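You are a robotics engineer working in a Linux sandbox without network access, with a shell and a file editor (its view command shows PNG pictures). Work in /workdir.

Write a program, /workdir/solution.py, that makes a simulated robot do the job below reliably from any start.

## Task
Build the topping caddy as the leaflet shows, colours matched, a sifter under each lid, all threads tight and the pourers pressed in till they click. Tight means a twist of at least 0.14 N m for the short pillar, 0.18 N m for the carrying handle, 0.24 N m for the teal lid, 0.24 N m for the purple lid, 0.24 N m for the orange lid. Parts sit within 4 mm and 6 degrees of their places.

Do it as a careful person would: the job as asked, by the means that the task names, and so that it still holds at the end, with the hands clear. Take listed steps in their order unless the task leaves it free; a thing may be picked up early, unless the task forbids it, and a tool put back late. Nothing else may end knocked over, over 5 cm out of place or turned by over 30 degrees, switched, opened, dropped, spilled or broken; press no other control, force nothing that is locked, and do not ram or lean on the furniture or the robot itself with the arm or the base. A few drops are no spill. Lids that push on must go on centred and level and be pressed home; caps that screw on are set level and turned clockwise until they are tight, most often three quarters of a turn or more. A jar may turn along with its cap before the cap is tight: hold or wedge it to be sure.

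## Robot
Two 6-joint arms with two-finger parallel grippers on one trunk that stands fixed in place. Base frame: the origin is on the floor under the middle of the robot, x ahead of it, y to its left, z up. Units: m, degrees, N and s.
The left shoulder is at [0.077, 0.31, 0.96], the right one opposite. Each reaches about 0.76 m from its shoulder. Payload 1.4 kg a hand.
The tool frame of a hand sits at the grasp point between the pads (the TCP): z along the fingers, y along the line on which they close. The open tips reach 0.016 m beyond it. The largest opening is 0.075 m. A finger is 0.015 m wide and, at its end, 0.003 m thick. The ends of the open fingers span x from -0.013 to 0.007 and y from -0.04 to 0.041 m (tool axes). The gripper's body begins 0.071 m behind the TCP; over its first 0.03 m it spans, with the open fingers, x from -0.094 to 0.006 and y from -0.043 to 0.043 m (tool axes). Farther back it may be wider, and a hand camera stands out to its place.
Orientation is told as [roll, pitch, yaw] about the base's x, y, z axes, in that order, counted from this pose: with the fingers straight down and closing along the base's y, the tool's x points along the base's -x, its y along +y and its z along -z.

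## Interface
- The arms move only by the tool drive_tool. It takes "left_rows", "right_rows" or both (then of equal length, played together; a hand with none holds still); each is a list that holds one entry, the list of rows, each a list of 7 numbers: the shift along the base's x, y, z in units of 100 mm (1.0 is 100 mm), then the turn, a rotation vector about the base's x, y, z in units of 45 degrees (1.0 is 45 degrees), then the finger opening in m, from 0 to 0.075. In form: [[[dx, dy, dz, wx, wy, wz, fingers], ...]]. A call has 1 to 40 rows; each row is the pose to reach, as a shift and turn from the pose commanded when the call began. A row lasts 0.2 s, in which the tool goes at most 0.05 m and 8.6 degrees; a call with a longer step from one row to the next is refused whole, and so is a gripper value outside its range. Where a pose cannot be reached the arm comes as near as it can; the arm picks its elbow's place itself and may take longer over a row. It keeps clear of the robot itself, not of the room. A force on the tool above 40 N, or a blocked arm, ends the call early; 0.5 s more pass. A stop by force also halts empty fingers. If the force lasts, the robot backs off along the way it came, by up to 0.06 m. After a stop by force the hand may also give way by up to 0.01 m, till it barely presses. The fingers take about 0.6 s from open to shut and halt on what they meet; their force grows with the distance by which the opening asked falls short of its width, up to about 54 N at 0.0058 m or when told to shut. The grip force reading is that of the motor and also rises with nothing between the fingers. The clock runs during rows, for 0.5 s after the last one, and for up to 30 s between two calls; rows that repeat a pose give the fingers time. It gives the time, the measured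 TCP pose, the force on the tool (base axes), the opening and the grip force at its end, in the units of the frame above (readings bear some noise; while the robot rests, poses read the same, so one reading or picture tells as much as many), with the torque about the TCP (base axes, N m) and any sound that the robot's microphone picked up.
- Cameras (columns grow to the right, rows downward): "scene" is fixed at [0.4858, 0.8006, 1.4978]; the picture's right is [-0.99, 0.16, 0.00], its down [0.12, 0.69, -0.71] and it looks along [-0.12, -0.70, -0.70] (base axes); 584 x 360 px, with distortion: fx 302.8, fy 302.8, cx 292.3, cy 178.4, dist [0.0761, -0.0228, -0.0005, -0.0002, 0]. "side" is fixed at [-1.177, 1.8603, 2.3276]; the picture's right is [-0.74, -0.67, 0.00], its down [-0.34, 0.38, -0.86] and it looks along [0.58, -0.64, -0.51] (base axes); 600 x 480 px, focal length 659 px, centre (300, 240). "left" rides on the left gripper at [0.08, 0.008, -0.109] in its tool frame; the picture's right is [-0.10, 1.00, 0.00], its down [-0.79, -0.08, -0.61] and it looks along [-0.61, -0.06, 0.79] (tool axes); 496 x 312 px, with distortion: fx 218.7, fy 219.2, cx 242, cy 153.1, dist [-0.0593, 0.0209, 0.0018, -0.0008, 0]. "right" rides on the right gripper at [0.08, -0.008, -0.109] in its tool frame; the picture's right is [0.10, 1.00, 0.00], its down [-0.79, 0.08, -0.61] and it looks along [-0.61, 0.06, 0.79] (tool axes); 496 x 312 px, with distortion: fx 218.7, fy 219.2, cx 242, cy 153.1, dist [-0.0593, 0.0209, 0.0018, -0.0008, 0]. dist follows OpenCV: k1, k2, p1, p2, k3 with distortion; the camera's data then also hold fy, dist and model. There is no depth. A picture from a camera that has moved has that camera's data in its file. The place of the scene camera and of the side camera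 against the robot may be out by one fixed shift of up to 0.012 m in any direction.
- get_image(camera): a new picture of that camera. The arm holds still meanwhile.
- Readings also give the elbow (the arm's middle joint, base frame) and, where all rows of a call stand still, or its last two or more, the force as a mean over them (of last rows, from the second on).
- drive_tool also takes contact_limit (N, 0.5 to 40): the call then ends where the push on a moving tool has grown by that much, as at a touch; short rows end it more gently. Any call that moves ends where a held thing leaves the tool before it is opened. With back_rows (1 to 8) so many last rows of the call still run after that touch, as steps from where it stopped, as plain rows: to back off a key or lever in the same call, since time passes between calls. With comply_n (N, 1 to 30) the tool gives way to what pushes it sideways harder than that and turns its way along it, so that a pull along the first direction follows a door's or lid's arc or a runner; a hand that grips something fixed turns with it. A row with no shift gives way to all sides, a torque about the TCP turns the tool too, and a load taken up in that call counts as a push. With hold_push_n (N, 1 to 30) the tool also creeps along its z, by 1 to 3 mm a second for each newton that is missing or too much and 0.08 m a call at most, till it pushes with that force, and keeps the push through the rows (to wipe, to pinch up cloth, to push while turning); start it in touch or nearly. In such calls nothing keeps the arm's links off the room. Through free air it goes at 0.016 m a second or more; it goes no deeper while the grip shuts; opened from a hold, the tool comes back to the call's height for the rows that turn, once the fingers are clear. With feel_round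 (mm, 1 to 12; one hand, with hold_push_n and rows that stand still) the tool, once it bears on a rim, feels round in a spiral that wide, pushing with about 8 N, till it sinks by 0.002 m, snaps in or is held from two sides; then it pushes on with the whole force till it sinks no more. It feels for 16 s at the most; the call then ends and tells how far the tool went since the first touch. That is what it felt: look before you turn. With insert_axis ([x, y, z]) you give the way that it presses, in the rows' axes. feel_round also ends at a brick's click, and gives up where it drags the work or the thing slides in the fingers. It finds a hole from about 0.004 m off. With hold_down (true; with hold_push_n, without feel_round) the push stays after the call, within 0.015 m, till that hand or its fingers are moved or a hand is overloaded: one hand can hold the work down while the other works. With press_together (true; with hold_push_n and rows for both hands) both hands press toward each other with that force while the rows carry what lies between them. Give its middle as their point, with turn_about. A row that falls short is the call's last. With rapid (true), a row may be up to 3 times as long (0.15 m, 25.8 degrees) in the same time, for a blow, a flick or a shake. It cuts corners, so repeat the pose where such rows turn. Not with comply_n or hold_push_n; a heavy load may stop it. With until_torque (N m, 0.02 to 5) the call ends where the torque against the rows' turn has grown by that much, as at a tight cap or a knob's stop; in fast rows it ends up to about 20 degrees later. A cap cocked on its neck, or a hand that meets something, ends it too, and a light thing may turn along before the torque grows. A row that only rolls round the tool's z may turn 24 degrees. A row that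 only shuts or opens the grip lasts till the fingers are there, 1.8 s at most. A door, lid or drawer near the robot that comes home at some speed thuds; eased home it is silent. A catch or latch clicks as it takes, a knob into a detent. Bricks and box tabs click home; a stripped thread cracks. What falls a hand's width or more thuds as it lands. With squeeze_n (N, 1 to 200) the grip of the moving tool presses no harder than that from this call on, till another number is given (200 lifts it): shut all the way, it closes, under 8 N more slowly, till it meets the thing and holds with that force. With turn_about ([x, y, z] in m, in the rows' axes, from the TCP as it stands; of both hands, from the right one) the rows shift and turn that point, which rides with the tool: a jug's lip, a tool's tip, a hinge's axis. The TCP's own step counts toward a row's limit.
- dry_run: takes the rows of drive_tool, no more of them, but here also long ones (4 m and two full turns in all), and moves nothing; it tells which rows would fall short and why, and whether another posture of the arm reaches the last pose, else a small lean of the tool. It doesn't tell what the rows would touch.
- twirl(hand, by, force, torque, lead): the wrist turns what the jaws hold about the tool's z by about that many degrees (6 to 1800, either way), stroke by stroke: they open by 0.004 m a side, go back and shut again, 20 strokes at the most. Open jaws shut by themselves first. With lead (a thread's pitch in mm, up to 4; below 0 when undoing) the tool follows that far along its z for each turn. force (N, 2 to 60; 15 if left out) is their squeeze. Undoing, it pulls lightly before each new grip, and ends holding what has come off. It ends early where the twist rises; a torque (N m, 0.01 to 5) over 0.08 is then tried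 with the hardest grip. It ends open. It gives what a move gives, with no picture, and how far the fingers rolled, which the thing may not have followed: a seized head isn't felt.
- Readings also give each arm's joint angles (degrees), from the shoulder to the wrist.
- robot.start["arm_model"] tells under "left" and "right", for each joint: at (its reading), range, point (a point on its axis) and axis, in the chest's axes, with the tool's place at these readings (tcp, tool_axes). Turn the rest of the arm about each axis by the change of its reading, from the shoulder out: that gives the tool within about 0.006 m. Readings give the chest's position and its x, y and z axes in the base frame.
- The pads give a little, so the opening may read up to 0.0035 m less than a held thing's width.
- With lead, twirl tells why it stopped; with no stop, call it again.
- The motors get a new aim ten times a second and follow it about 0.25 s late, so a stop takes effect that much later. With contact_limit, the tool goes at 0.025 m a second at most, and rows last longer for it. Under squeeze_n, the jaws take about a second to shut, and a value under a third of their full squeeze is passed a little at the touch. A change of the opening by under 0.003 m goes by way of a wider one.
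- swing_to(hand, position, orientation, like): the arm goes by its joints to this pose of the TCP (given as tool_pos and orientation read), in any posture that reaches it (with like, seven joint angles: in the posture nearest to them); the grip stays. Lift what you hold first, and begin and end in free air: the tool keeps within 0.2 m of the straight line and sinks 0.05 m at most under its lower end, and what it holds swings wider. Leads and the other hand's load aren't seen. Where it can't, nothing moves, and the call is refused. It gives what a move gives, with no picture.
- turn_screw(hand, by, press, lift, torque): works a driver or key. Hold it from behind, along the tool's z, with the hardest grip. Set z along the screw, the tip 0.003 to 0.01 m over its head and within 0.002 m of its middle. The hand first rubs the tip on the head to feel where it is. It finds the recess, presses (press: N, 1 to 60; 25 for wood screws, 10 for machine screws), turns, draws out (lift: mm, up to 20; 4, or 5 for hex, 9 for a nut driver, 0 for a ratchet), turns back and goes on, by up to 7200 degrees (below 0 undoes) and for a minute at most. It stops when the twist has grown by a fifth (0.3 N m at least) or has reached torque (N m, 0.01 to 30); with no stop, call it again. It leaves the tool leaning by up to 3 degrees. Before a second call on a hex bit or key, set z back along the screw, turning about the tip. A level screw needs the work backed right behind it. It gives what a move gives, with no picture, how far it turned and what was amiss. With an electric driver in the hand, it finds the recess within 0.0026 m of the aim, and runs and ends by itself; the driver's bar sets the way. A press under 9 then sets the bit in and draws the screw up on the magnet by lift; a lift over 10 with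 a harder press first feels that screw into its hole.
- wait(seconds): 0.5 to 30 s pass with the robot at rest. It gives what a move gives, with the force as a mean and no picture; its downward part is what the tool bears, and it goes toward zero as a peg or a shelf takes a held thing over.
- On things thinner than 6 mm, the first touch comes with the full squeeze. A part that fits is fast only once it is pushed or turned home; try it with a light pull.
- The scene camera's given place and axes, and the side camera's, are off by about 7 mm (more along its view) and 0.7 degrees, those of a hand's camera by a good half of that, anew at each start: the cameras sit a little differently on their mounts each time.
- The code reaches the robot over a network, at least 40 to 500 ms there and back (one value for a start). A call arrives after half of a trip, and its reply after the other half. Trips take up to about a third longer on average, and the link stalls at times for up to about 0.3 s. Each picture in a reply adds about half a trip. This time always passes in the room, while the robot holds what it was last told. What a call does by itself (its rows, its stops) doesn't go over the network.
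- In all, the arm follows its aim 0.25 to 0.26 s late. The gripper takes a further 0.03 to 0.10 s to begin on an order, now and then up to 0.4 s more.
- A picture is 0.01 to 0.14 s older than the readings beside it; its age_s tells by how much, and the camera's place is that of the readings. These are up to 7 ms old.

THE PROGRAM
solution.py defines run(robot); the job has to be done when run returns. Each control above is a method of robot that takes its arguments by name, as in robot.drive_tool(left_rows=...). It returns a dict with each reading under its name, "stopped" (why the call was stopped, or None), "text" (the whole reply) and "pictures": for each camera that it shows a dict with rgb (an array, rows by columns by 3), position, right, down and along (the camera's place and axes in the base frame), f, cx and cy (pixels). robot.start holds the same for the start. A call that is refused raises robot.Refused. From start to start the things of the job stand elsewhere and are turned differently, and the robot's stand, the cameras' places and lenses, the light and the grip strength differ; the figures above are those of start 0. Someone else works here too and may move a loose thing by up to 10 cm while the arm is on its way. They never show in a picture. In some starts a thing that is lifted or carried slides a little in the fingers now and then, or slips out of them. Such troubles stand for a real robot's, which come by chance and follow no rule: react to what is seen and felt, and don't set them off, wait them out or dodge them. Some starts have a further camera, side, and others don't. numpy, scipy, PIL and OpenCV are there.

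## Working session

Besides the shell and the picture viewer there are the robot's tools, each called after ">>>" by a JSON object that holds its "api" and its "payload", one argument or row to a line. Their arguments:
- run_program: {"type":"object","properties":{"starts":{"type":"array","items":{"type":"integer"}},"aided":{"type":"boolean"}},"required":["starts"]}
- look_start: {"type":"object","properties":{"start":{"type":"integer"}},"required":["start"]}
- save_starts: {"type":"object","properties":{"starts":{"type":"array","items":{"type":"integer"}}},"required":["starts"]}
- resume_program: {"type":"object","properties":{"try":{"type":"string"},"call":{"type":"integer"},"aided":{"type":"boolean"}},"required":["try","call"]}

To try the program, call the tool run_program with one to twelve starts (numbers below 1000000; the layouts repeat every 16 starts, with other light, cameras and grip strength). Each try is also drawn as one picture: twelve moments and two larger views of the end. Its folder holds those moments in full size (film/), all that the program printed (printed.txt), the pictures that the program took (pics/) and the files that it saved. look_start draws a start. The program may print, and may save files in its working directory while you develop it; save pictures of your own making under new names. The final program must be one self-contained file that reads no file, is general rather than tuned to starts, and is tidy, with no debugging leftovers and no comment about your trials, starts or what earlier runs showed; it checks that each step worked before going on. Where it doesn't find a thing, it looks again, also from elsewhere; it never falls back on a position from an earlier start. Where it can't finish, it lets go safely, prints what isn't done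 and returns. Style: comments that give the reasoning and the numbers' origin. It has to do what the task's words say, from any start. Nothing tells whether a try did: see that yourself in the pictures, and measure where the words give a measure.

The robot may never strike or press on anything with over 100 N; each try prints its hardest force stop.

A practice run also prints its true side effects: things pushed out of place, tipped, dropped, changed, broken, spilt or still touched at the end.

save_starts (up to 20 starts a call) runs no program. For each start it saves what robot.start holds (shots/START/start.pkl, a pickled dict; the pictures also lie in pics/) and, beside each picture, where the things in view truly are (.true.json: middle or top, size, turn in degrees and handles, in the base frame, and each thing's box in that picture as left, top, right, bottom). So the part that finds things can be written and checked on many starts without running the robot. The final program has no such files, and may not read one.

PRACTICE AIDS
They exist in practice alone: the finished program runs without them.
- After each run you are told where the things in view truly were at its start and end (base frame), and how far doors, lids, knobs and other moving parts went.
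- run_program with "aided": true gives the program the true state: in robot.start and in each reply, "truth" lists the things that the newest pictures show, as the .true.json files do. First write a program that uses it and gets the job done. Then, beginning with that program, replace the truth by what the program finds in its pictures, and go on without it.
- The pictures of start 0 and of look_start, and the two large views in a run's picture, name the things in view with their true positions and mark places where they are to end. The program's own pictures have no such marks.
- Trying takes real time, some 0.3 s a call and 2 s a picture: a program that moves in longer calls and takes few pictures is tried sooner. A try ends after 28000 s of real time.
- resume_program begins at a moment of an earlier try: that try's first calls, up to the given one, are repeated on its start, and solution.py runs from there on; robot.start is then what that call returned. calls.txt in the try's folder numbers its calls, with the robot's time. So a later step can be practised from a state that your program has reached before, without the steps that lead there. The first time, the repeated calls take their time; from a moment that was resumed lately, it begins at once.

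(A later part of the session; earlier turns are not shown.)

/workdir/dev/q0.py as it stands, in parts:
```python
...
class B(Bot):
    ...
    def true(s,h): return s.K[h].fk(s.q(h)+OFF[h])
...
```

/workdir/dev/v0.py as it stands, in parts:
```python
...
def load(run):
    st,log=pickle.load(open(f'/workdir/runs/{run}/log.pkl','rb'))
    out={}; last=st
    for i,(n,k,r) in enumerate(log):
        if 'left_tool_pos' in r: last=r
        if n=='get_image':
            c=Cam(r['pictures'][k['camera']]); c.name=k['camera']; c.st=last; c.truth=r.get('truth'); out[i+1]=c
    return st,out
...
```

```bash
cd /workdir; cat src/e_view.py src/f_bench.py
```

```text
# -------------------------------------------------------------------- vision

# Hue (degrees), its tolerance and the least saturation of each paint, after white balance.
PAINTS = {'yellow': (44.5, 7, 0.50), 'red': (5, 9, 0.50), 'green': (97, 25, 0.30), 'orange': (23, 7, 0.58),
          'purple': (292, 25, 0.28), 'teal': (181, 20, 0.32), 'wood': (30, 7, 0.28), 'rim': (30, 9, 0.28)}
HOLE = MATERIALS.index('hole')


def ramp(x, zero, one):
    return np.clip((x - zero) / (one - zero), 0, 1)


def sample(image, uv):
    """Bilinear values of an image at pixel positions of shape (m, n, 2)."""
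    pieces = np.array_split(uv.astype(np.float32), uv.shape[1] // 30000 + 1, 1)     # remap's size limit
    return np.hstack([cv2.remap(image, p, None, cv2.INTER_LINEAR, borderMode=cv2.BORDER_REPLICATE) for p in pieces])


class Fit:
    """A model laid on a picture: how it had to be nudged, and how much of its outline agreed."""

    def __init__(self, nudge=None, before=None, after=None, matched=0, shown=0):
        self.nudge, self.before, self.after, self.matched, self.shown = nudge, before, after, matched, shown
        self.share = matched / max(shown, 1)

    def surprise(self):
        """The nudge, in standard deviations of what was expected."""
        return np.sqrt(self.nudge @ np.linalg.solve(self.before, self.nudge))


def view_bias(far):
    """Shading and rounded corners bias any one view; this much of a miss is put down to them."""
    return spread(far, far, 0.05, 0.05)


class View:
    """One picture, with the means to fit the parts' outlines to it."""

    def __init__(self, picture, camera, whites):
        self.camera = camera
        self.focal = np.array([picture['f'], picture['fy']])
        self.centre = np.array([picture['cx'], picture['cy']])
        self.lens = np.array(picture['dist'], float)
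        rgb = picture['rgb'].astype(np.float32)
        self.size = np.array(rgb.shape[1::-1])
        # The bright, pale pixels are mostly the white bench. `whites` gathers them over a camera's pictures.
        value = rgb.max(2)
        pale = (rgb.min(2) > 0.7 * value) & (value > np.percentile(value, 75))
        if pale.mean() > 0.05 or not whites:
            whites.append(np.median(rgb[pale], 0))
        self.rgb = rgb / np.median(whites, 0).astype(np.float32)
        self.soft = cv2.GaussianBlur(self.rgb, (0, 0), 1.2)
        self.hsv = cv2.split(cv2.cvtColor(cv2.GaussianBlur(self.rgb, (0, 0), 0.6), cv2.COLOR_RGB2HSV))
        # How much darker a pixel is than what lies round it, where that is so in every direction.
        grey = np.log(cv2.GaussianBlur(self.rgb.mean(2), (0, 0), 1.0) + 0.05)
        self.dip = np.min([cv2.morphologyEx(grey, cv2.MORPH_BLACKHAT, k.astype(np.uint8))
                           for k in (np.ones((1, 11)), np.ones((11, 1)), np.eye(9), np.eye(9)[::-1])], 0)
        self.maps = {}

    def likeness(self, material):
        """For each pixel, from 0 to 1, how well it could be that material."""
        if material not in self.maps:
            hue, saturation, value = self.hsv
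            if material in PAINTS:
                middle, tolerance, least = PAINTS[material]
                like = ramp(np.abs(wrap(hue - middle, 360)), 1.6 * tolerance, 0.7 * tolerance)
                like *= ramp(saturation, least - 0.12, least) * ramp(value, 0.05, 0.12)
                if material == 'wood':
                    like *= ramp(saturation, 0.68, 0.56)
            elif material == 'steel':
                like = ramp(saturation, 0.5, 0.3) * ramp(value, 0.3, 0.45)
            elif material == 'hole':
                like = ramp(self.dip, 0.01, 0.08) * ramp(cv2.GaussianBlur(saturation, (0, 0), 2), 0.45, 0.3)
            else:
                like = ramp(saturation, 0.4, 0.25) * ramp(value, 0.62, 0.45)
            self.maps[material] = like.astype(np.float32)
        return self.maps[material]

    def like_at(self, material, uv):
        like = np.zeros(uv.shape[:2], np.float32)
        for m in np.unique(material):
            like[material == m] = sample(self.likeness(MATERIALS[m]), uv[material == m])
        return like

    def pixels(self, P):
        """Where points in the room (..., 3) show, and which of them are in the picture."""
        C = self.camera.world()
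        Q = (P - C[:3, 3]) @ C[:3, :3]
        xy = Q[..., :2] / np.maximum(Q[..., 2:], 1e-3)
        r2 = np.minimum((xy ** 2).sum(-1, keepdims=True), 4)
        k1, k2, p1, p2, k3 = self.lens
        gain, tangential = 1 + r2 * (k1 + r2 * (k2 + r2 * k3)), np.array([p2, p1])
        uv = self.centre + self.focal * (xy * (gain + 2 * xy @ tangential[:, None]) + tangential * r2)
        return uv, (Q[..., 2] > 0.02) & (r2[..., 0] < 4) & ((uv > 3) & (uv < self.size - 4)).all(-1)

    def project(self, P):
        """As `pixels`, with the derivatives of the pixels by the points in between."""
        uv, inside = self.pixels(P)
        return uv, np.stack([self.pixels(P + 1e-5 * axis)[0] - uv for axis in (X, Y, Z)], 2) / 1e-5, inside

    def rays(self, step):
        """A grid of pixels and their directions in the room."""
        uv = np.mgrid[2:self.size[0] - 2:step, 2:self.size[1] - 2:step].reshape(2, -1).T.astype(float)
        xy = cv2.undistortPoints((uv - self.centre)[:, None] / self.focal, np.eye(3), self.lens)[:, 0]
        return uv, unit(np.c_[xy, np.ones(len(xy))]) @ self.camera.world()[:3, :3].T

    def edge_score(self, at, normal, material):
        """From 0 to 1, how well the pixels `at` (n, m, 2) could be the edge of that material (n)."""
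        inner, outer = at - 2 * normal, at + 2 * normal
        contrast = np.linalg.norm(sample(self.soft, inner) - sample(self.soft, outer), axis=2)
        score = contrast / (contrast + 0.15) * self.like_at(material, inner)
        if (material == HOLE).any():
            score[material == HOLE] = 3 * sample(self.likeness('hole'), at[material == HOLE])
        return score * ((at > 0) & (at < self.size)).all(2)

    def guesses(self, shape, foot, free, screens):
        """Rough poses, best first, at which a part could stand. `free` tells where there is room for it."""
        eye = self.camera.world()[:3, 3]
        uv, rays = self.rays(5 if shape.radius > 0.1 else 1 if shape is SIFTER else 2)
        P = eye + rays * (foot + shape.anchor - eye[2]) / np.minimum(rays[:, 2:], -0.2)
        like = self.likeness(shape.material)
        if shape.material == 'steel':       # as pale as the bench, but not as even
            like = like * (cv2.blur(np.abs(cv2.Laplacian(self.soft[..., 1], -1)), (9, 9)) > 0.004)
        keep = (rays[:, 2] < -0.3) & (sample(like if shape is SIFTER else cv2.blur(like, (5, 5)), uv[None])[0] > 0.4)
        keep[keep] = free(P[keep]) & ~hidden(screens, eye, P[keep])
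        P = P[keep] - Z * shape.anchor
        if not len(P):
            return []
        score, yaw = (self.probe_scores if shape.probes else self.round_scores)(shape, P)
        found = []
        while len(found) < 4 and score.max() > (0.55 if shape.probes else 0.2):
            i = np.argmax(score)
            found.append(upright(P[i], yaw[i]))
            score[np.linalg.norm(P - P[i], axis=1) < min(0.8 * shape.radius, 0.03)] = 0
        return found

    def probe_scores(self, shape, P):
        """Scores each place by the colours at the shape's probes, for the best of all turns."""
        yaws = np.arange(0, shape.symmetry, 7.5 * DEG)
        score = np.zeros((len(yaws), len(P)))
        for point, material, wanted in shape.probes:
            uv, inside = self.pixels(P + np.array([rot(Z * a) @ point for a in yaws])[:, None])
            score += inside * (1 - np.abs(wanted - sample(self.likeness(material), uv))) / len(shape.probes)
        return score.max(0), yaws[score.argmax(0)]

    def round_scores(self, shape, P):
        """Scores each place by the outline, which for a round part depends on the distance alone."""
        eye = self.camera.world()[:3, 3]
        far, yaw = np.hypot(*(P - eye)[:, :2].T), np.arctan2(*(P - eye)[:, 1::-1].T)
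        score, ring = np.zeros(len(P)), np.round(far / 0.04)
        for r in np.unique(ring):
            i = ring == r
            edges = shape.edges(np.array([-far[i].mean(), 0, eye[2] - P[0, 2]]))
            points, _, outward, material = (a[::len(a) // 36 + 1] for a in edges)
            if not len(points):
                continue
            c, s = np.cos(yaw[i])[:, None], np.sin(yaw[i])[:, None]
            at, beyond = (self.pixels(P[i] + Q[:, None, :1] * (c * X + s * Y) + Q[:, None, 1:2] * (c * Y - s * X)
                                      + Q[:, None, 2:] * Z)[0] for Q in (points, points + 1e-3 * outward))
            score[i] = self.edge_score(at, unit(beyond - at), material).mean(0)
        return score, yaw

    def outline(self, edges, T, screens):
        """The visible edge samples of a model at pose T: pixels, normals, motion per nudge, materials."""
        P, tangent, outward, material = edges(apply(inverse(T), self.camera.world()[:3, 3]))
        P = apply(T, P)
        uv, slope, keep = self.project(P)
        keep[keep] = ~hidden(screens, self.camera.world()[:3, 3], P[keep])
        along = np.einsum('nij,nj->ni', slope, tangent @ T[:3, :3].T)
        # Samples that crowd closer than 2.5 pixels would only repeat each other.
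        density = np.minimum(1, np.linalg.norm(along, axis=1) * EDGE_STEP / 2.5)
        keep &= np.diff(np.floor(np.cumsum(density)), prepend=0) > 0
        P, uv, slope, along, outward = P[keep], uv[keep], slope[keep], unit(along[keep]), outward[keep]
        normal = along[:, ::-1] * [1, -1]
        normal *= np.sign(np.einsum('ni,nij,nj->n', normal, slope, outward @ T[:3, :3].T))[:, None]
        motion = np.concatenate([slope, np.cross((P - T[:3, 3])[:, None], slope)], 2)
        self.points = apply(inverse(T), P), tangent[keep]  # DEV
        return uv, normal, motion, material[keep]

    def search(self, outline, cov):
        """The likeliest nudge within `cov`, by random trials that close in on the best so far."""
        pick = slice(None, None, len(outline[0]) // 120 + 1)
        uv, normal, motion, material = (a[pick] for a in outline)
        root = np.linalg.cholesky(cov)
        random = np.random.default_rng(0)
        best = np.zeros(6)
        for count, width in ((1500, 1.3), (400, 0.6), (300, 0.35), (200, 0.2), (200, 0.1)):
            trials = best + width * random.normal(size=(count, 6)) * (np.arange(count) > 0)[:, None]
            at = uv[:, None] + np.einsum('nij,mj->nmi', motion @ root, trials)
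            score = self.edge_score(at, normal[:, None], material).mean(0)
            best = trials[np.argmax(score - 0.002 * (trials ** 2).sum(1))]
        return root @ best

    def edge_offsets(self, outline, reach):
        """For each sample, how far along its normal the picture's edge lies, and how clear that is."""
        uv, normal, _, material = outline
        s = np.arange(-reach - 2.5, reach + 2.6, 0.5)
        at = uv[:, None] + s[:, None] * normal[:, None]
        along = normal[:, None, ::-1] * [1, -1]
        colours = sum(sample(self.rgb, at + k * along) for k in (-0.8, 0, 0.8)) / 3
        step = np.linalg.norm(colours[:, 4:] - colours[:, :-4], axis=2)[:, 2:-2]
        like, dots = self.like_at(material, at[:, 1:-9]), material == HOLE
        if dots.any():      # for these it is the darkest place that counts
            dark = -cv2.GaussianBlur(colours[dots].mean(2), (0, 0), 2, sigmaY=0.01)[:, 4:-4]
            step[dots], like[dots] = 0.3 + dark - dark.min(1, keepdims=True), sample(self.likeness('hole'), at[dots, 5:-5])
        before, here, after = step[:, :-2], step[:, 1:-1], step[:, 2:]
        s = s[5:-5]
        clear = (here >= before) & (here > after) & (here > 0.035)
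        clear = clear * here / (here + 0.12) * like
        i, k = np.arange(len(uv)), np.argmax(clear * np.exp(-0.5 * (1.3 * s / reach) ** 2), 1)
        peak = 0.5 * (before - after)[i, k] / np.minimum((before - 2 * here + after)[i, k], -1e-6)
        return s[k] + 0.5 * np.clip(peak, -1, 1), clear[i, k]

    def fit(self, edges, T, cov, screens):
        """Lays a model on the picture. T is where it is expected, `cov` how far that may be off."""
        cov = cov + np.diag(np.square(view_bias(length(T[:3, 3] - self.camera.world()[:3, 3]))))
        outline = self.outline(edges, T, screens)
        if len(outline[0]) < 10:
            return Fit()
        across = np.einsum('ni,nij->nj', outline[1], outline[2])
        d = np.zeros(7)     # the nudge, and a swelling of the whole outline in pixels
        if np.sqrt(((across @ cov) * across).sum(1).mean()) > 1.2:
            d[:6] = self.search(outline, cov)
        prior = np.linalg.inv(np.pad(cov, (0, 1)) + np.diag([0] * 6 + [0.15 ** 2]))
        for reach in (4, 2.5, 2):
            outline = self.outline(edges, nudged(T, d), screens)
            if len(outline[0]) < 10:
                return Fit()
            offset, clear = self.edge_offsets(outline, reach)
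            A = np.c_[np.einsum('ni,nij->nj', outline[1], outline[2]), np.ones(len(offset))]
            target = offset + A[:, :6] @ d[:6]
            for scale in (reach / 2, reach / 3, reach / 4, reach / 4):
                weight = clear / (1 + ((target - A @ d) / scale) ** 2) ** 2 / 0.3 ** 2
                information = prior + (A.T * weight) @ A
                d = np.linalg.solve(information, (A.T * weight) @ target)
        matched = (np.abs(target - A @ d) < 1) & (clear > 0.12)
        if (outline[3] == HOLE).sum() >= 16:    # the dots are sure, while the steel's outline comes and goes
            matched = matched[outline[3] == HOLE]
        return Fit(d[:6], cov, np.linalg.inv(information)[:6, :6], int(matched.sum()), len(matched))


def hidden(screens, eye, P):
    """Which points lie behind one of the screens: (solid, inverse pose, centre, size, margin)."""
    out = np.zeros(len(P), bool)
    ray = P - eye
    for solid, back, centre, size, margin in screens:
        t = np.clip(ray @ (centre - eye) / (ray ** 2).sum(1), 0, 1)
        near = ~out & (((eye + t[:, None] * ray - centre) ** 2).sum(1) < (size + margin) ** 2)
        if near.any():
            out[near] = solid.hides(apply(back, eye), apply(back, P[near]), margin)
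    return out



# --------------------------------------------------------------------- bench

RACK_FLOOR = TABLE + 6 * MM
RACK = Shape('rack', 140, 20, None, 0, [box((-136, 136), (-21, 21), (0, 20))], 180)
LEAFLET = Hull([(x, y, z) for y in (40, 600) for x, z in ((735, 740), (1000, 740), (885, 1040), (1000, 1040))], 100)
LOOSE = spread(25, 0.3, 0.2, 12)    # a part at rest whose place is not known yet


class Bench:
    """What is known of the parts and the arms, kept up to date by looking."""

    def __init__(self, robot):
        self.robot, self.belief = robot, Belief()
        self.arms = self.left, self.right = [Arm(self.belief, side, robot.start) for side in ('left', 'right')]

        def parts(kind, colours, shape, foot=TABLE):
            return {c: Part(self.belief, f'{c} {kind}', shape(c), foot) for c in colours}

        self.base, self.plate = Part(self.belief, 'base', BASE), Part(self.belief, 'plate', PLATE)
        self.pillar, self.handle = Part(self.belief, 'pillar', PILLAR), Part(self.belief, 'handle', HANDLE, RACK_FLOOR)
        self.cruets, self.pourers = parts('cruet', OILS, cruet_shape), parts('pourer', OILS, pourer_shape, RACK_FLOOR)
        self.shakers, self.lids = parts('shaker', SPICES, shaker_shape), parts('lid', SPICES, lid_shape)
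        self.sifters = [Part(self.belief, f'sifter {i}', SIFTER) for i in (1, 2, 3)]
        self.rack = Part(self.belief, 'rack', RACK)
        # Large and clear things come first: once found, they cannot be mistaken for the others.
        self.parts = [self.base, self.plate, *self.cruets.values(), *self.shakers.values(), self.handle,
                      *self.lids.values(), *self.pourers.values(), *self.sifters, self.pillar]

    def other(self, arm):
        return self.right if arm is self.left else self.left

    def things(self):
        return [p for p in self.parts + [self.rack] if p.known]

    def missing(self):
        return [p for p in self.parts if not p.known]

    def covariance(self, frame, other):
        J = frame.relative_jacobian(other)
        return J @ self.belief.cov @ J.T

    def screens(self, arm):
        """All that may hide something from this arm's camera, by its owner."""
        def screen(solid, T, margin):
            return solid, inverse(T), apply(T, solid.centre), solid.size, margin

        screens = {p: [screen(p.shape, p.world(), 0.7 * MM)] for p in self.things()}
        for hand in self.arms:
            margin = (1.5 if hand is arm else 4) * MM
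            screens[hand] = [screen(s, hand.world() @ T, margin) for s, T in hand_solids(hand.side, hand.width)
                             if hand is not arm or s is not CAMERA_HULL]
        return screens

    def snap(self, arm):
        picture = self.robot.get_image(camera=arm.side)['pictures'][arm.side]
        arm.note_picture(picture)
        view = View(picture, arm.camera, arm.whites)
        view.screens = self.screens(arm)
        return view

    def lay_on(self, view, part):
        """Fits a part's outline to the picture, without believing it yet."""
        screens = [s for owner, group in view.screens.items() if owner is not part for s in group]
        return view.fit(part.shape.edges, part.world(), self.covariance(part, view.camera), screens)

    def believe(self, view, frame, fit):
        self.belief.correct(frame.relative_jacobian(view.camera), fit.before, fit.nudge, fit.after)
        view.screens = self.screens(view.camera.parent)

    def measure_mount(self, arm, view):
        """The fingers are a known shape at a known place, so they tell how the camera sits."""
        edges = finger_edges(arm.width)
        fit = view.fit(lambda eye: edges, arm.world(), self.covariance(arm, arm.camera), [])
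        if fit.share > 0.6:
            self.believe(view, arm, fit)

    def measure(self, view, part):
        """True if the part is where it was expected, False if it is not, None if the picture cannot tell."""
        fit = self.lay_on(view, part)
        if fit.share > 0.55 and fit.surprise() < 5 and length(fit.nudge[3:5]) > 1.5 * DEG:
            # The filter is linear: after a large step it must start again from where it has got to.
            self.believe(view, part, Fit(fit.nudge, fit.before, fit.before))
            fit = self.lay_on(view, part)
        self.note('measure', view, part, fit)  # DEV
        if fit.shown < 15:
            return None
        if fit.share > 0.55 and fit.surprise() < 5:
            self.believe(view, part, fit)
            return True
        return False if fit.share < 0.4 or fit.surprise() >= 5 else None

    def free_for(self, part):
        """A test of which places on the bench have room for this part."""
        others = [(p.shape, inverse(p.world())) for p in self.things()
                  if p is not part and p.parent is None and (p is not self.rack or part.foot == TABLE)]

        def free(P):
            ok = (P[:, 0] > 0.27) & (P[:, 0] < 0.88) & (np.abs(P[:, 1]) < 0.7) & (LEAFLET.distance(P) > 0)
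            for shape, back in others:
                ok &= shape.footprint(apply(back, P)) > min(part.shape.radius, 0.08) - 8 * MM
            return ok
        return free

    def find(self, view, part):
        """Searches the whole picture for a part that stands somewhere on the bench."""
        shape, best = part.shape, None
        screens = [s for owner, group in view.screens.items() if owner is not part for s in group]
        turns = (-20 * DEG, 0, 20 * DEG) if shape is PILLAR else (0,)
        for guess in view.guesses(shape, part.foot, self.free_for(part), screens):
            # The guess is a place in the picture, so it is the camera's height and tilt that are in doubt.
            part.put(None, guess, LOOSE)
            J = part.relative_jacobian(view.camera)
            cov = J @ self.belief.cov @ J.T
            ray = unit(guess[:3, 3] + Z * shape.anchor - view.camera.world()[:3, 3])
            H = np.c_[np.eye(3) - np.outer(ray, ray), np.zeros((3, 3))]
            cov -= cov @ H.T @ np.linalg.solve(H @ cov @ H.T + (0.002 + shape.radius / 25) ** 2 * np.eye(3), H @ cov)
            for turn in turns:
                T = turned(guess, guess[:3, 3], Z * turn)
                fit = view.fit(shape.edges, T, cov, screens)
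                whole = len(view.outline(shape.edges, T, [])[0])
                self.note('guess', view, part, fit)  # DEV
                if fit.share > 0.7 and fit.matched > max(20, 0.4 * whole) and (not best or fit.share > best[0].share):
                    best = fit, T
        if best:
            part.put(None, best[1], LOOSE)
            self.believe_found(view, part, best[0])
            self.place_rack()
        return bool(best)

    def place_rack(self):
        """The rack is fixed, and runs under the four parts that stand in it."""
        racked = [self.handle, *self.pourers.values()]
        if not self.rack.known and all(p.known for p in racked):
            P = np.array([p.world()[:3, 3] for p in racked])
            run = np.linalg.svd(P - P.mean(0))[2][0]
            self.rack.put(None, upright(np.r_[P.mean(0)[:2], TABLE], np.arctan2(run[1], run[0])), np.zeros(6))
            self.rack.known = True

    def believe_found(self, view, part, fit):
        """The fit began from a narrower guess than the filter's: only what the picture added counts."""
        added = np.linalg.inv(fit.after) - np.linalg.inv(fit.before)
        far = length(part.world()[:3, 3] - view.camera.world()[:3, 3])
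        before = self.covariance(part, view.camera) + np.diag(np.square(view_bias(far)))
        after = np.linalg.inv(np.linalg.inv(before) + added)
        part.known = True
        self.believe(view, part, Fit(after @ np.linalg.solve(fit.after, fit.nudge), before, after))

    def look(self, arm, first=()):
        """Takes a picture and brings all in it up to date. Gives what `measure` told of each part."""
        view = self.snap(arm)
        if not arm.held and np.trace(self.covariance(arm, arm.camera)[:3, :3]) > (0.3 * MM) ** 2:
            self.measure_mount(arm, view)
        seen = {}
        for part in sorted((p for p in self.parts if p.known), key=lambda p: p in first):
            if view.pixels(part.middle())[1] and length(part.middle() - view.camera.world()[:3, 3]) < 0.5:
                seen[part] = self.measure(view, part)
        for part in self.missing():
            if (part is self.base or self.base.known) and self.find(view, part):
                seen[part] = True
        self.note('look', view, seen)  # DEV
        return seen

    def note(self, *what):  # DEV
        pass  # DEV
```

```bash
cd /workdir; cat src/g_motion.py; for f in lib.py rec.py mk.py ed.py x1.py t2.py feas.py; do echo "#### $f"; cat dev/$f; done; cat mont.py
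```

```text
# -------------------------------------------------------------------- motion

MARGIN = 18 * MM            # kept on free moves: the arm trails its rows and cuts their corners
FAR = 40 * MM               # clearances beyond this are not worked out
SWEEP = np.array([0.5, 0.45, 0.4, 0.25, 0.2, 0.14])     # m that the hand moves per radian of each joint
LINKS = [(1, 2, 0.040), (2, 3, 0.038), (3, 4, 0.042)]   # from joint, to joint, half thickness
SHELF = box((-150, 150), (-500, 500), (700, 915), 100)     # the arms stand on it


class Trouble(Exception):
    """A step did not go as it should."""


def ease(n):
    """n fractions up to 1 that start and end gently."""
    t = np.arange(1, n + 1) / n
    return (t + t * t * (3 - 2 * t)) / 2


def between(A, B, fractions):
    d = difference(B, A)
    return np.array([nudged(A, d * t) for t in fractions])


class Mover(Bench):
    """Moves the arms by their true poses, round all that is known to be in the way."""

    def call(self, control, **arguments):
        reply = getattr(self.robot, control)(**arguments)
        for arm in self.arms:
            arm.read(reply)
        return reply

    def clearance(self, arm, q, width=None, ignore=(), load=None):
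        """For postures q (n, 6), the least distance of arm, hand and load (part, pose in the hand) from all else."""
        T, joints = arm.chain(np.asarray(q))
        groups = [apply(place, solid.skin) for solid, place in hand_solids(arm.side, arm.aim if width is None else width)]
        load = load or (arm.held and (arm.held, arm.held.local))
        groups = [(P, T) for P in groups + ([apply(load[1], load[0].shape.skin)] if load else [])]
        obstacles = [(p.shape, p.world()) for p in self.things()
                     if p not in ignore and p.parent is not arm and not (load and p is load[0])]
        other = self.other(arm)
        if other not in ignore:
            obstacles += [(solid, other.world() @ place) for solid, place in hand_solids(other.side, other.width)]
        obstacles += [(SHELF, pose())] + [(LEAFLET, pose())] * (LEAFLET not in ignore)
        # As long as a part is not found, it may stand anywhere.
        floor = max([TABLE] + [p.foot + p.shape.height for p in self.missing()])
        least = np.full(len(T), FAR)
        centres = np.array([apply(place, solid.centre) for solid, place in obstacles])
        sizes = np.array([solid.size for solid, _ in obstacles])
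        for k, (P, _) in enumerate(groups):
            if not (load and k == len(groups) - 1 and TABLE in ignore):
                least = np.minimum(least, (T[:, 2, :3] @ P.T).min(1) + T[:, 2, 3] - floor)
            middle = P.mean(0)
            reach = np.linalg.norm(P - middle, axis=1).max()
            near = np.linalg.norm((T[:, :3, :3] @ middle + T[:, :3, 3])[:, None] - centres, axis=2) - sizes - reach < FAR
            for j in np.flatnonzero(near.any(0)):
                solid, place = obstacles[j]
                i = np.flatnonzero(near[:, j])
                M = inverse(place) @ T[i]
                i, M = (a[solid.distance(M[:, :3, :3] @ middle + M[:, :3, 3]) - reach < least[i]] for a in (i, M))
                if len(i):
                    Q = P @ M[:, :3, :3].transpose(0, 2, 1) + M[:, None, :3, 3]
                    least[i] = np.minimum(least[i], solid.distance(Q.reshape(-1, 3)).reshape(len(i), -1).min(1))
        balls, radii = link_balls(joints)
        for solid, place in obstacles[:-2]:
            gap = solid.distance(apply(inverse(place), balls.reshape(-1, 3))).reshape(len(T), -1) - radii
            least = np.minimum(least, gap.min(1))
        if other not in ignore:
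            theirs = link_balls(other.chain(other.posture())[1])[0]
            mine = np.concatenate([balls, (T @ [-0.044, 0, -0.09, 1])[:, None, :3]], 1)
            least = np.minimum(least, np.linalg.norm(mine[:, :, None] - theirs, axis=3).min((1, 2)) - 0.11)
        return least

    def route(self, arm, goal, ignore=()):
        """Postures to pass on the way to `goal`: the shortest safe way over some raised and drawn-back ones."""
        ends = np.array([arm.posture(), goal])
        spare = np.minimum(self.clearance(arm, ends, ignore=ignore), MARGIN)
        stops = np.array([shifted(T, up * Z - back * unit((T[:3, 3] - arm.shoulder) * [1, 1, 0]))
                          for T in arm.chain(np.vstack([ends, ends.mean(0)]))[0]
                          for up in (0, 0.03, 0.06, 0.1, 0.15, 0.21, 0.28) for back in (0, 0.04, 0.09, 0.16) if up or back])
        q = arm.solve(stops)
        q = np.vstack([ends, q[arm.room(q) > 2 * DEG]])
        cost = np.linalg.norm((q[:, None] - q) * SWEEP, axis=2)
        cost = cost + 0.02 * (cost > 0)
        checked = set()
        for _ in range(250):
            distance, before = dijkstra(cost, indices=1, return_predecessors=True)
            if np.isinf(distance[0]):
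                break
            way = [0]
            while way[-1] != 1:
                way.append(before[way[-1]])
            for a, b in zip(way, way[1:]):
                if (a, b) not in checked:
                    n = int(cost[a, b] / 0.012) + 2
                    along = q[a] + np.linspace(0, 1, n)[:, None] * (q[b] - q[a])
                    # Near its ends a way may be as tight as they are.
                    gone = np.linalg.norm((along[:, None] - ends) * SWEEP, axis=2)
                    need = np.minimum(MARGIN, (spare - 1 * MM + 0.15 * gone).min(1))
                    tight = self.clearance(arm, along, ignore=ignore) < need
                    if tight.any():
                        cost[a, b] = cost[b, a] = 0
                        for node, bad in ((a, tight[0]), (b, tight[-1])):
                            if bad:
                                cost[node], cost[:, node] = 0, 0
                        break
                    checked.add((a, b))
            else:
                return q[way]
        raise Trouble(f'no safe way for the {arm.side} arm')

    def drive(self, arm, postures, widths=None, **options):
        """Sends true postures as rows."""
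        commands = arm.ideal_chain(arm.as_read(np.asarray(postures)) + arm.lag)[0]
        return self.send(arm, commands, widths, **options)

    def send(self, arm, commands, widths=None, **options):
        """Sends commanded poses as rows; a step too long for one row is split."""
        rows, last = [], arm.command
        for T, width in zip(commands, np.broadcast_to(arm.aim if widths is None else widths, len(commands))):
            d = difference(T, last)
            n = int(max(length(d[:3]) / 0.048, length(d[3:]) / (8.4 * DEG))) + 1
            rows += [(S, width) for S in between(last, T, np.arange(1, n + 1) / n)]
            last = T
        for i in range(0, len(rows), 40):
            numbers = [[*(difference(T, arm.command) / np.repeat([0.1, 45 * DEG], 3)), width] for T, width in rows[i:i + 40]]
            reply = self.call('drive_tool', **{arm.side + '_rows': [np.round(numbers, 6).tolist()]}, **options)
            arm.command, arm.aim = rows[i:i + 40][-1]
            self.note('drive', arm, reply)  # DEV
            if reply['stopped']:
                arm.command = arm.reading
                break
            arm.note_way([T for T, _ in rows[i:i + 40]])
        return reply

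    def travel(self, arm, T, width=None, ignore=()):
        """A free move to the tool pose T."""
        goal = arm.solve(T)
        if arm.room(goal) < 0:
            raise Trouble(f'out of the {arm.side} arm\'s reach')
        if width is not None:
            arm.aim = width
        way = self.route(arm, goal, ignore)
        postures = []
        for a, b in zip(way, way[1:]):
            d = difference(*arm.chain(np.array([a, b]))[0])
            n = int(max(length(d[:3]) / 0.028, length(d[3:]) / (6 * DEG))) + 2
            postures += list(a + ease(n)[:, None] * (b - a))
        arm.lag = np.zeros(6)
        reply = self.drive(arm, postures + postures[-1:])
        if reply['stopped']:
            raise Trouble(f'the {arm.side} arm was stopped on its way: {reply["stopped"]}')

    def vantage(self, arm, point, far=0.28, heading=0.0, elevation=55 * DEG, ignore=()):
        """A safe pose with a clear view of a point, as near as may be to the wishes. Headings count from the arm's own."""
        options, costs = [], []
        for d, turn, lean, angle in product((0.16, 0.2, 0.24, 0.28, 0.33, 0.39), np.arange(-75, 76, 15) * DEG,
                                            np.arange(-10, 61, 10) * DEG, (13 * DEG, 20 * DEG)):
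            # The camera sees past the fingers from 2 to 30 degrees ahead of the tool's z.
            T = hand_pose(point, arm.bearing(point) + turn, lean)
            options.append(shifted(T, -T[:3, :3] @ (arm.mount[:3, 3] + d * np.array([-np.sin(angle), 0, np.cos(angle)]))))
            costs.append(((d - far) / 0.05) ** 2 + ((turn - heading) / 0.35) ** 2 + ((np.pi / 2 - lean - angle - elevation) / 0.2) ** 2)
        options = np.array(options)[np.argsort(costs)]
        q = arm.solve(options)
        options, q = (a[arm.room(q) > 4 * DEG] for a in (options, q))
        screens = [s for owner, group in self.screens(arm).items() if owner is not arm and owner not in ignore for s in group]
        for i in range(0, len(q), 20):
            for T, gap in zip(options[i:i + 20], self.clearance(arm, q[i:i + 20])):
                if gap > MARGIN + 5 * MM and not hidden(screens, (T @ arm.mount)[:3, 3], point[None])[0]:
                    return T
        raise Trouble(f'the {arm.side} camera cannot get a view')

    def look_at(self, arm, point, *wishes, **more):
        self.travel(arm, self.vantage(arm, np.asarray(point), *wishes, **more))
        return self.look(arm)

    def park(self, arm):
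        """Draws a hand back to its own side, above the bench's edge."""
        self.travel(arm, hand_pose([0.29, 0.40 * arm.sign, 0.97], 0.3 * arm.sign, 10 * DEG))


def link_balls(joints):
    """An arm's links as rows of balls: their centres (..., n, 3) and radii."""
    t = np.linspace(0, 1, 6)[:, None]
    return (np.concatenate([joints[..., a, None, :] * (1 - t) + joints[..., b, None, :] * t for a, b, _ in LINKS], -2),
            np.repeat([radius for _, _, radius in LINKS], len(t)))
#### lib.py
import glob,sys,pickle
for _f in sorted(glob.glob('/workdir/src/*.py')): exec(compile(open(_f).read(),_f,'exec'))
np.set_printoptions(suppress=True,linewidth=220,precision=3)
def overlay(pic,items,scale=2,crop=None,flip=True):
    im=cv2.resize(pic['rgb'][...,::-1],None,fx=scale,fy=scale,interpolation=cv2.INTER_CUBIC)
    for uv,col in items:
        for q in uv:
            if np.abs(q).max()<2000: cv2.circle(im,tuple((((q+.5)*scale-.5)*16).astype(int).tolist()),16,col,-1,cv2.LINE_AA,4)
    if crop: im=im[crop[1]*scale:crop[3]*scale,crop[0]*scale:crop[2]*scale]
    return cv2.rotate(im,cv2.ROTATE_180) if flip else im
sys.path.insert(0,'/workdir')
from mont import mont
def truth_of(start):
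    import json
    out=[]
    for f in sorted(glob.glob(f'/workdir/shots/{start%16}/pics/*.true.json')):
        for t in json.load(open(f))['things']:
            if not any(t['name']==o['name'] and np.allclose(t['centre'],o['centre'],atol=.003) for o in out): out.append(t)
    return out
TN={'base':'caddy base','plate':'guard plate','pillar':'short pillar','handle':'carrying handle'}
def compare(p,truth):
    n=TN.get(p.name,'sifter insert' if 'sifter' in p.name else p.name)
    c=[t for t in truth if t['name']==n]
    if not c: return None
    t=min(c,key=lambda t:length(np.array(t['centre'])-p.middle()))
    return (p.middle()-t['centre'])*1e3,t
def drawall(b,view,pic,scale=2,crop=None):
    items=[]
    for p in b.things():
        if p is b.rack: continue
        o=view.outline(p.shape.edges,p.world(),[s for k,g in b.screens(view.camera.parent).items() if k is not p for s in g])
        items.append((o[0],(0,255,0)))
    return overlay(pic,items,scale,crop)
def loadrun(run):
    f=glob.glob(f'/workdir/runs/{run}*/log.pkl')[0]
    return pickle.load(open(f,'rb'))
def alltruth(st,log):
    out=[]
    for r in [st]+[x[2] for x in log]:
        for t in r.get('truth') or []:
            if not any(t['name']==o['name'] and np.allclose(t['centre'],o['centre'],atol=.003) for o in out): out.append(t)
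    return out
class Fake:
    def get_image(s,camera): return s.next
def relook(run,note):
    st,log=loadrun(run); r=Fake(); r.start=st; b=Bench(r); b.note=lambda *a:note(b,*a)
    for i,(n,k,rep) in enumerate(log):
        if 'left_tool_pos' in rep:
            for a in b.arms: a.read(rep)
        if n=='get_image':
            r.next=rep; b.i=i; b.pic=rep['pictures'][k['camera']]; b.look(b.left if k['camera']=='left' else b.right)
    return b,alltruth(st,log)
#### rec.py
# development wrapper: records all calls, so that a try can be replayed offline
import pickle,time,copy
class Recorder:
    def __init__(s,robot): s._r=robot; s.start=robot.start; s.Refused=robot.Refused; s.log=[]; s.truth={}; s.take(robot.start)
    def take(s,r):
        if r.get('truth') is not None:
            s.latest=r['truth']
    def __getattr__(s,name):
        if name.startswith('_') or name=='latest': raise AttributeError(name)
        f=getattr(s._r,name)
        def g(**k):
            r=f(**k); s.log.append((name,k,r)); s.take(r); return r
        return g
    def save(s): pickle.dump((s.start,s.log),open('log.pkl','wb'))
#### mk.py
# usage: mk.py experiment.py   -> solution.py runs dev/<experiment> on top of src
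import sys
open('/workdir/solution.py','w').write(f'''import sys; sys.path.insert(0,'/workdir/dev')
import lib, rec, traceback
exec(compile(open('/workdir/dev/{sys.argv[1]}').read(),'{sys.argv[1]}','exec'),lib.__dict__)
def run(robot):
    r=rec.Recorder(robot)
    try: lib.experiment(r)
    except Exception: traceback.print_exc(file=sys.stdout)
    finally: r.save()
''')
#### ed.py
class Ed:
    def __init__(s,f): s.f='/workdir/src/'+f; s.s=open(s.f).read()
    def rep(s,a,b):
        assert a in s.s,('missing',a)
        s.s=s.s.replace(a,b); s.save(); return s
    def cut(s,a,b,new):
        i=s.s.index(a); j=s.s.index(b,i+1) if b else len(s.s); s.s=s.s[:i]+new+s.s[j:]; s.save(); return s
    def save(s): open(s.f,'w').write(s.s)
#### x1.py
def experiment(r):
    import time
    b=Mover(r); t0=time.process_time()
    for arm in b.arms: b.park(arm)
    for arm in b.arms:
        c=np.array([0.5,0.05,0.76])
        todo=[(c,.33,0,55),(c,.26,35,50),(c,.26,-35,65),(c,.2,0,35),(c,.24,60,50),(c,.24,-60,45)]
        for x,y in ([(.40,.22),(.42,.42),(.6,.36)] if arm is b.left else [(.42,-.12),(.40,-.3),(.54,-.22),(.68,-.12),(.68,-.3)]):
            todo+=[(np.array([x,y,.77]),.27,h,e) for h,e in((-25,60),(25,42))]
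        for p,far,h,e in todo:
            try: seen=b.look_at(arm,p,far,h*DEG,e*DEG)
            except Trouble as x: print(x)
        print(arm.side,[p.name for p in b.missing()],'cpu',time.process_time()-t0)
        b.park(arm)
    # close views, now that all is known
    for arm,ps in((b.left,[b.plate,*b.shakers.values(),*b.sifters,b.base]),(b.right,[b.pillar,b.handle,*b.pourers.values(),*b.cruets.values(),*b.lids.values(),b.base])):
        for i,p in enumerate(ps):
            if p.known:
                try: b.look_at(arm,p.middle(),.16+p.shape.height/3,(-20,0,20)[i%3]*DEG,(30,50)[i%2]*DEG,ignore=[p])
                except Trouble as x: print(x)
        b.park(arm)
    print('cpu',time.process_time()-t0)
    for a in b.arms: print(a.errors/DEG)
#### t2.py
from lib import *
from collections import defaultdict
S=defaultdict(list); G=defaultdict(list)
for run in sys.argv[1:]:
    T=truth_of(int(run.split('start')[1]))
    def note(b,what,view,*a):
        if what=='measure' and a[1].shown>=15: S[a[0].shape.kind].append((a[1].share,a[1].surprise(),a[1].shown))
        if what=='guess' and a[1].share>.55 and a[1].matched>12:
            c=compare(a[0],T)
            if c: G[a[0].shape.kind].append((length(c[0])<35,'%d/%d'%(a[1].matched,a[1].shown)))
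    b,_=relook(run,note)
    for p in b.parts:
        c=compare(p,T); print(p.name,c[0].round(1) if c and p.known else p.known,end='; ')
    print()
for k,v in S.items():
    v=np.array(v); print(k,len(v),'share',np.percentile(v[:,0],[0,10,50,90]),'surprise',np.percentile(v[:,1],[10,50,90,100]),'\n   true',*[s for ok,s in G[k] if ok][:14],'\n   FALSE',*[s for ok,s in G[k] if not ok][:20])
#### feas.py
from lib import *
st=pickle.load(open('/workdir/shots/0/start.pkl','rb'))
class F: start=st
GR={'pillar':[(22,22)],'plate':[(24,30)],'handle':[(122,31.5)],'cruet':[(86,46),(133,23)],'pourer':[(33.5,25)],'shaker':[(72,46)],'sifter':[(26,42)],'lid':[(21,52)]}
def seats(b):
    S=[(b.pillar,(0,0,23),12),(b.plate,(0,0,49),32),(b.handle,(0,0,71),10)]
    S+=[(b.cruets[c],(*POCKETS[c],11),44) for c in ('green','red','yellow')]+[(b.pourers[c],(*POCKETS[c],11+134.3-14),16) for c in ('green','red','yellow')]
    S+=[(b.shakers[c],(*POCKETS[c],11),44) for c in SPICES]+[(s,(*POCKETS[c],11+87.4-8),10) for s,c in zip(b.sifters,SPICES)]+[(b.lids[c],(*POCKETS[c],88.5),22) for c in SPICES]
    return S
def table(x,y,yaw,only=None):
    b=Mover(F()); b.missing=lambda:[]; B=upright([x,y,TABLE],yaw*DEG); b.base.put(None,B,np.zeros(6)); b.base.known=True
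    leans=np.arange(0,81,10); heads=np.arange(-120,121,10)
    print('base',x,y,yaw)
    for p,at,rise in seats(b):
        P=apply(B,np.array(at)*MM)
        if only is None or p.shape.kind in only:
          line_=''
          for arm in b.arms:
            for h,d in GR[p.shape.kind]:
                T=np.array([hand_pose(P+Z*h*MM,arm.bearing(P)+a*DEG,l*DEG) for l in leans for a in heads]); U=T.copy(); U[:,2,3]+=(rise+8)*MM
                q,u=arm.solve(T),arm.solve(U); ok=(arm.room(q)>3*DEG)&(arm.room(u)>3*DEG)
                if ok.any(): ok[ok]=np.minimum(*[b.clearance(arm,v[ok],(d+8)*MM,[b.other(arm),b.base,b.plate,*(b.cruets.values() if p.shape.kind=='pourer' else ()),*(b.shakers.values() if p.shape.kind=='sifter' else())] if p.shape.kind in('pillar','pourer','sifter') else [b.other(arm)]) for v in (q,u)])>5*MM
                ok=ok.reshape(len(leans),-1); line_+=' %s%-3d '%(arm.side[0],h)+' '.join('%2s'%(n or '.') for n in ok.sum(1))
          print('%-14s'%p.name,line_)
        p.put(None,upright(P,yaw*DEG),np.zeros(6)); p.known=True
if __name__=='__main__':
    for a in sys.argv[1:]: table(*map(float,a.split(',')))
import sys, cv2, numpy as np
def mont(files, out, cols=2, scale=1.0, crop=None):
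    ims=[]
    for f in files:
        im=cv2.imread(f) if isinstance(f,str) else f
        if crop: im=im[crop[1]:crop[3],crop[0]:crop[2]]
        im=cv2.resize(im,None,fx=scale,fy=scale,interpolation=cv2.INTER_CUBIC if scale>1 else cv2.INTER_AREA)
        if isinstance(f,str):
            cv2.putText(im,'/'.join(f.split('/')[-3:])[-28:],(3,12),cv2.FONT_HERSHEY_SIMPLEX,0.4,(0,255,255),1)
        ims.append(im)
    h=max(i.shape[0] for i in ims); w=max(i.shape[1] for i in ims)
    rows=(len(ims)+cols-1)//cols
    M=np.zeros((rows*h,cols*w,3),np.uint8)
    for k,i in enumerate(ims):
        M[k//cols*h:k//cols*h+i.shape[0],k%cols*w:k%cols*w+i.shape[1]]=i
    cv2.imwrite(out,M)
if __name__=='__main__':
    import argparse
    a=argparse.ArgumentParser(); a.add_argument('files',nargs='+'); a.add_argument('-o',default='v/m.png'); a.add_argument('-c',type=int,default=2); a.add_argument('-s',type=float,default=1); a.add_argument('--crop',type=int,nargs=4)
    a=a.parse_args(); mont(a.files,a.o,a.c,a.s,a.crop)
```

View /workdir/start0/pics/000_scene.png

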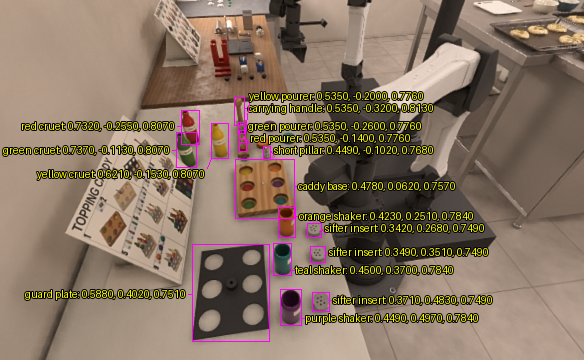

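```bash
cd /workdir; ls runs runs/006_start0 runs/006_start0/film pics v; python3 - <<'E'
import json,glob
for f in sorted(glob.glob('shots/0/pics/*.true.json'))[:2]:
    d=json.load(open(f))
    print(f, d.keys())
    for t in d['things']: print(t)
E
```

```text
pics:

runs:
002_start0
003_start0
004_start0
005_start0
006_start0
006_start3
006_start7

runs/006_start0:
calls.txt
film
film.png
log.pkl
pics
printed.txt
solution.py

runs/006_start0/film:
00_0s.png
01_14s.png
02_33s.png
03_51s.png
04_72s.png
05_87s.png
06_108s.png
07_126s.png
08_149s.png
09_170s.png
10_204s.png
11_221s.png

v:
a.png
b.png
shots/0/pics/000_left.true.json dict_keys(['time_s', 'things'])
{'name': 'caddy base', 'centre': [0.478, 0.062, 0.757], 'size': [0.232, 0.176, 0.034], 'yaw': -89.0, 'tilt': 0, 'foot_top_z': [0.74, 0.774], 'box': [2, 134, 139, 210]}
{'name': 'guard plate', 'centre': [0.588, 0.402, 0.751], 'size': [0.232, 0.176, 0.022], 'yaw': -92.0, 'tilt': 0, 'foot_top_z': [0.74, 0.762], 'box': [191, 166, 287, 223]}
{'name': 'green cruet', 'centre': [0.737, -0.113, 0.807], 'size': [0.047, 0.047, 0.135], 'yaw': -141.0, 'tilt': 0, 'foot_top_z': [0.74, 0.875], 'box': [37, 238, 83, 293]}
{'name': 'red cruet', 'centre': [0.732, -0.255, 0.807], 'size': [0.047, 0.047, 0.135], 'yaw': -139.0, 'tilt': 0, 'foot_top_z': [0.74, 0.875], 'box': [-19, 240, 39, 296]}
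{'name': 'yellow cruet', 'centre': [0.621, -0.153, 0.807], 'size': [0.047, 0.047, 0.135], 'yaw': -144.0, 'tilt': 0, 'foot_top_z': [0.74, 0.875], 'box': [-16, 214, 48, 271]}
{'name': 'teal shaker', 'centre': [0.45, 0.37, 0.784], 'size': [0.047, 0.047, 0.088], 'yaw': -65.0, 'tilt': 0, 'foot_top_z': [0.74, 0.828], 'box': [199, 141, 226, 188]}
{'name': 'sifter insert', 'centre': [0.342, 0.268, 0.749], 'size': [0.042, 0.042, 0.018], 'yaw': -85.0, 'tilt': 0, 'foot_top_z': [0.74, 0.758], 'box': [136, 98, 161, 122]}
{'name': 'purple shaker', 'centre': [0.449, 0.497, 0.784], 'size': [0.047, 0.047, 0.088], 'yaw': -83.0, 'tilt': 0, 'foot_top_z': [0.74, 0.828], 'box': [265, 135, 296, 182]}
{'name': 'sifter insert', 'centre': [0.349, 0.351, 0.749], 'size': [0.042, 0.042, 0.018], 'yaw': -70.0, 'tilt': 0, 'foot_top_z': [0.74, 0.758], 'box': [182, 96, 207, 120]}
{'name': 'orange shaker', 'centre': [0.423, 0.251, 0.784], 'size': [0.047, 0.047, 0.088], 'yaw': -62.0, 'tilt': 0, 'foot_top_z': [0.74, 0.828], 'box': [127, 135, 167, 181]}
{'name': 'sifter insert', 'centre': [0.371, 0.483, 0.749], 'size': [0.042, 0.042, 0.018], 'yaw': -46.0, 'tilt': 0, 'foot_top_z': [0.74, 0.758], 'box': [257, 102, 282, 125]}
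{'name': 'short pillar', 'centre': [0.449, -0.102, 0.768], 'size': [0.026, 0.023, 0.057], 'yaw': -113.0, 'tilt': 0, 'foot_top_z': [0.74, 0.797], 'box': [-15, 164, 17, 187]}
{'name': 'carrying handle', 'centre': [0.535, -0.32, 0.813], 'size': [0.032, 0.032, 0.134], 'yaw': -90.0, 'tilt': 0, 'foot_top_z': [0.746, 0.88]}
{'name': 'green pourer', 'centre': [0.535, -0.26, 0.776], 'size': [0.026, 0.026, 0.06], 'yaw': -90.0, 'tilt': 0, 'foot_top_z': [0.746, 0.806]}
{'name': 'red pourer', 'centre': [0.535, -0.14, 0.776], 'size': [0.026, 0.026, 0.06], 'yaw': -90.0, 'tilt': 0, 'foot_top_z': [0.746, 0.806], 'box': [-5, 198, 20, 218]}
{'name': 'yellow pourer', 'centre': [0.535, -0.2, 0.776], 'size': [0.026, 0.026, 0.06], 'yaw': -90.0, 'tilt': 0, 'foot_top_z': [0.746, 0.806], 'box': [-17, 201, -3, 213]}
shots/0/pics/000_right.true.json dict_keys(['time_s', 'things'])
{'name': 'caddy base', 'centre': [0.478, 0.062, 0.757], 'size': [0.232, 0.176, 0.034], 'yaw': -89.0, 'tilt': 0, 'foot_top_z': [0.74, 0.774], 'box': [404, 171, 500, 241]}
{'name': 'guard plate', 'centre': [0.588, 0.402, 0.751], 'size': [0.232, 0.176, 0.022], 'yaw': -92.0, 'tilt': 0, 'foot_top_z': [0.74, 0.762], 'box': [490, 252, 500, 260]}
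{'name': 'green cruet', 'centre': [0.737, -0.113, 0.807], 'size': [0.047, 0.047, 0.135], 'yaw': -141.0, 'tilt': 0, 'foot_top_z': [0.74, 0.875], 'box': [356, 281, 371, 303]}
{'name': 'red cruet', 'centre': [0.732, -0.255, 0.807], 'size': [0.047, 0.047, 0.135], 'yaw': -139.0, 'tilt': 0, 'foot_top_z': [0.74, 0.875]}
{'name': 'yellow cruet', 'centre': [0.621, -0.153, 0.807], 'size': [0.047, 0.047, 0.135], 'yaw': -144.0, 'tilt': 0, 'foot_top_z': [0.74, 0.875], 'box': [368, 272, 381, 286]}
{'name': 'teal shaker', 'centre': [0.45, 0.37, 0.784], 'size': [0.047, 0.047, 0.088], 'yaw': -65.0, 'tilt': 0, 'foot_top_z': [0.74, 0.828]}
{'name': 'sifter insert', 'centre': [0.342, 0.268, 0.749], 'size': [0.042, 0.042, 0.018], 'yaw': -85.0, 'tilt': 0, 'foot_top_z': [0.74, 0.758]}
{'name': 'purple shaker', 'centre': [0.449, 0.497, 0.784], 'size': [0.047, 0.047, 0.088], 'yaw': -83.0, 'tilt': 0, 'foot_top_z': [0.74, 0.828]}
{'name': 'sifter insert', 'centre': [0.349, 0.351, 0.749], 'size': [0.042, 0.042, 0.018], 'yaw': -70.0, 'tilt': 0, 'foot_top_z': [0.74, 0.758]}
{'name': 'orange shaker', 'centre': [0.423, 0.251, 0.784], 'size': [0.047, 0.047, 0.088], 'yaw': -62.0, 'tilt': 0, 'foot_top_z': [0.74, 0.828]}
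{'name': 'sifter insert', 'centre': [0.371, 0.483, 0.749], 'size': [0.042, 0.042, 0.018], 'yaw': -46.0, 'tilt': 0, 'foot_top_z': [0.74, 0.758]}
{'name': 'short pillar', 'centre': [0.449, -0.102, 0.768], 'size': [0.026, 0.023, 0.057], 'yaw': -113.0, 'tilt': 0, 'foot_top_z': [0.74, 0.797], 'box': [411, 183, 435, 209]}
{'name': 'carrying handle', 'centre': [0.535, -0.32, 0.813], 'size': [0.032, 0.032, 0.134], 'yaw': -90.0, 'tilt': 0, 'foot_top_z': [0.746, 0.88]}
{'name': 'green pourer', 'centre': [0.535, -0.26, 0.776], 'size': [0.026, 0.026, 0.06], 'yaw': -90.0, 'tilt': 0, 'foot_top_z': [0.746, 0.806]}
{'name': 'red pourer', 'centre': [0.535, -0.14, 0.776], 'size': [0.026, 0.026, 0.06], 'yaw': -90.0, 'tilt': 0, 'foot_top_z': [0.746, 0.806], 'box': [376, 212, 390, 229]}
{'name': 'yellow pourer', 'centre': [0.535, -0.2, 0.776], 'size': [0.026, 0.026, 0.06], 'yaw': -90.0, 'tilt': 0, 'foot_top_z': [0.746, 0.806]}
```

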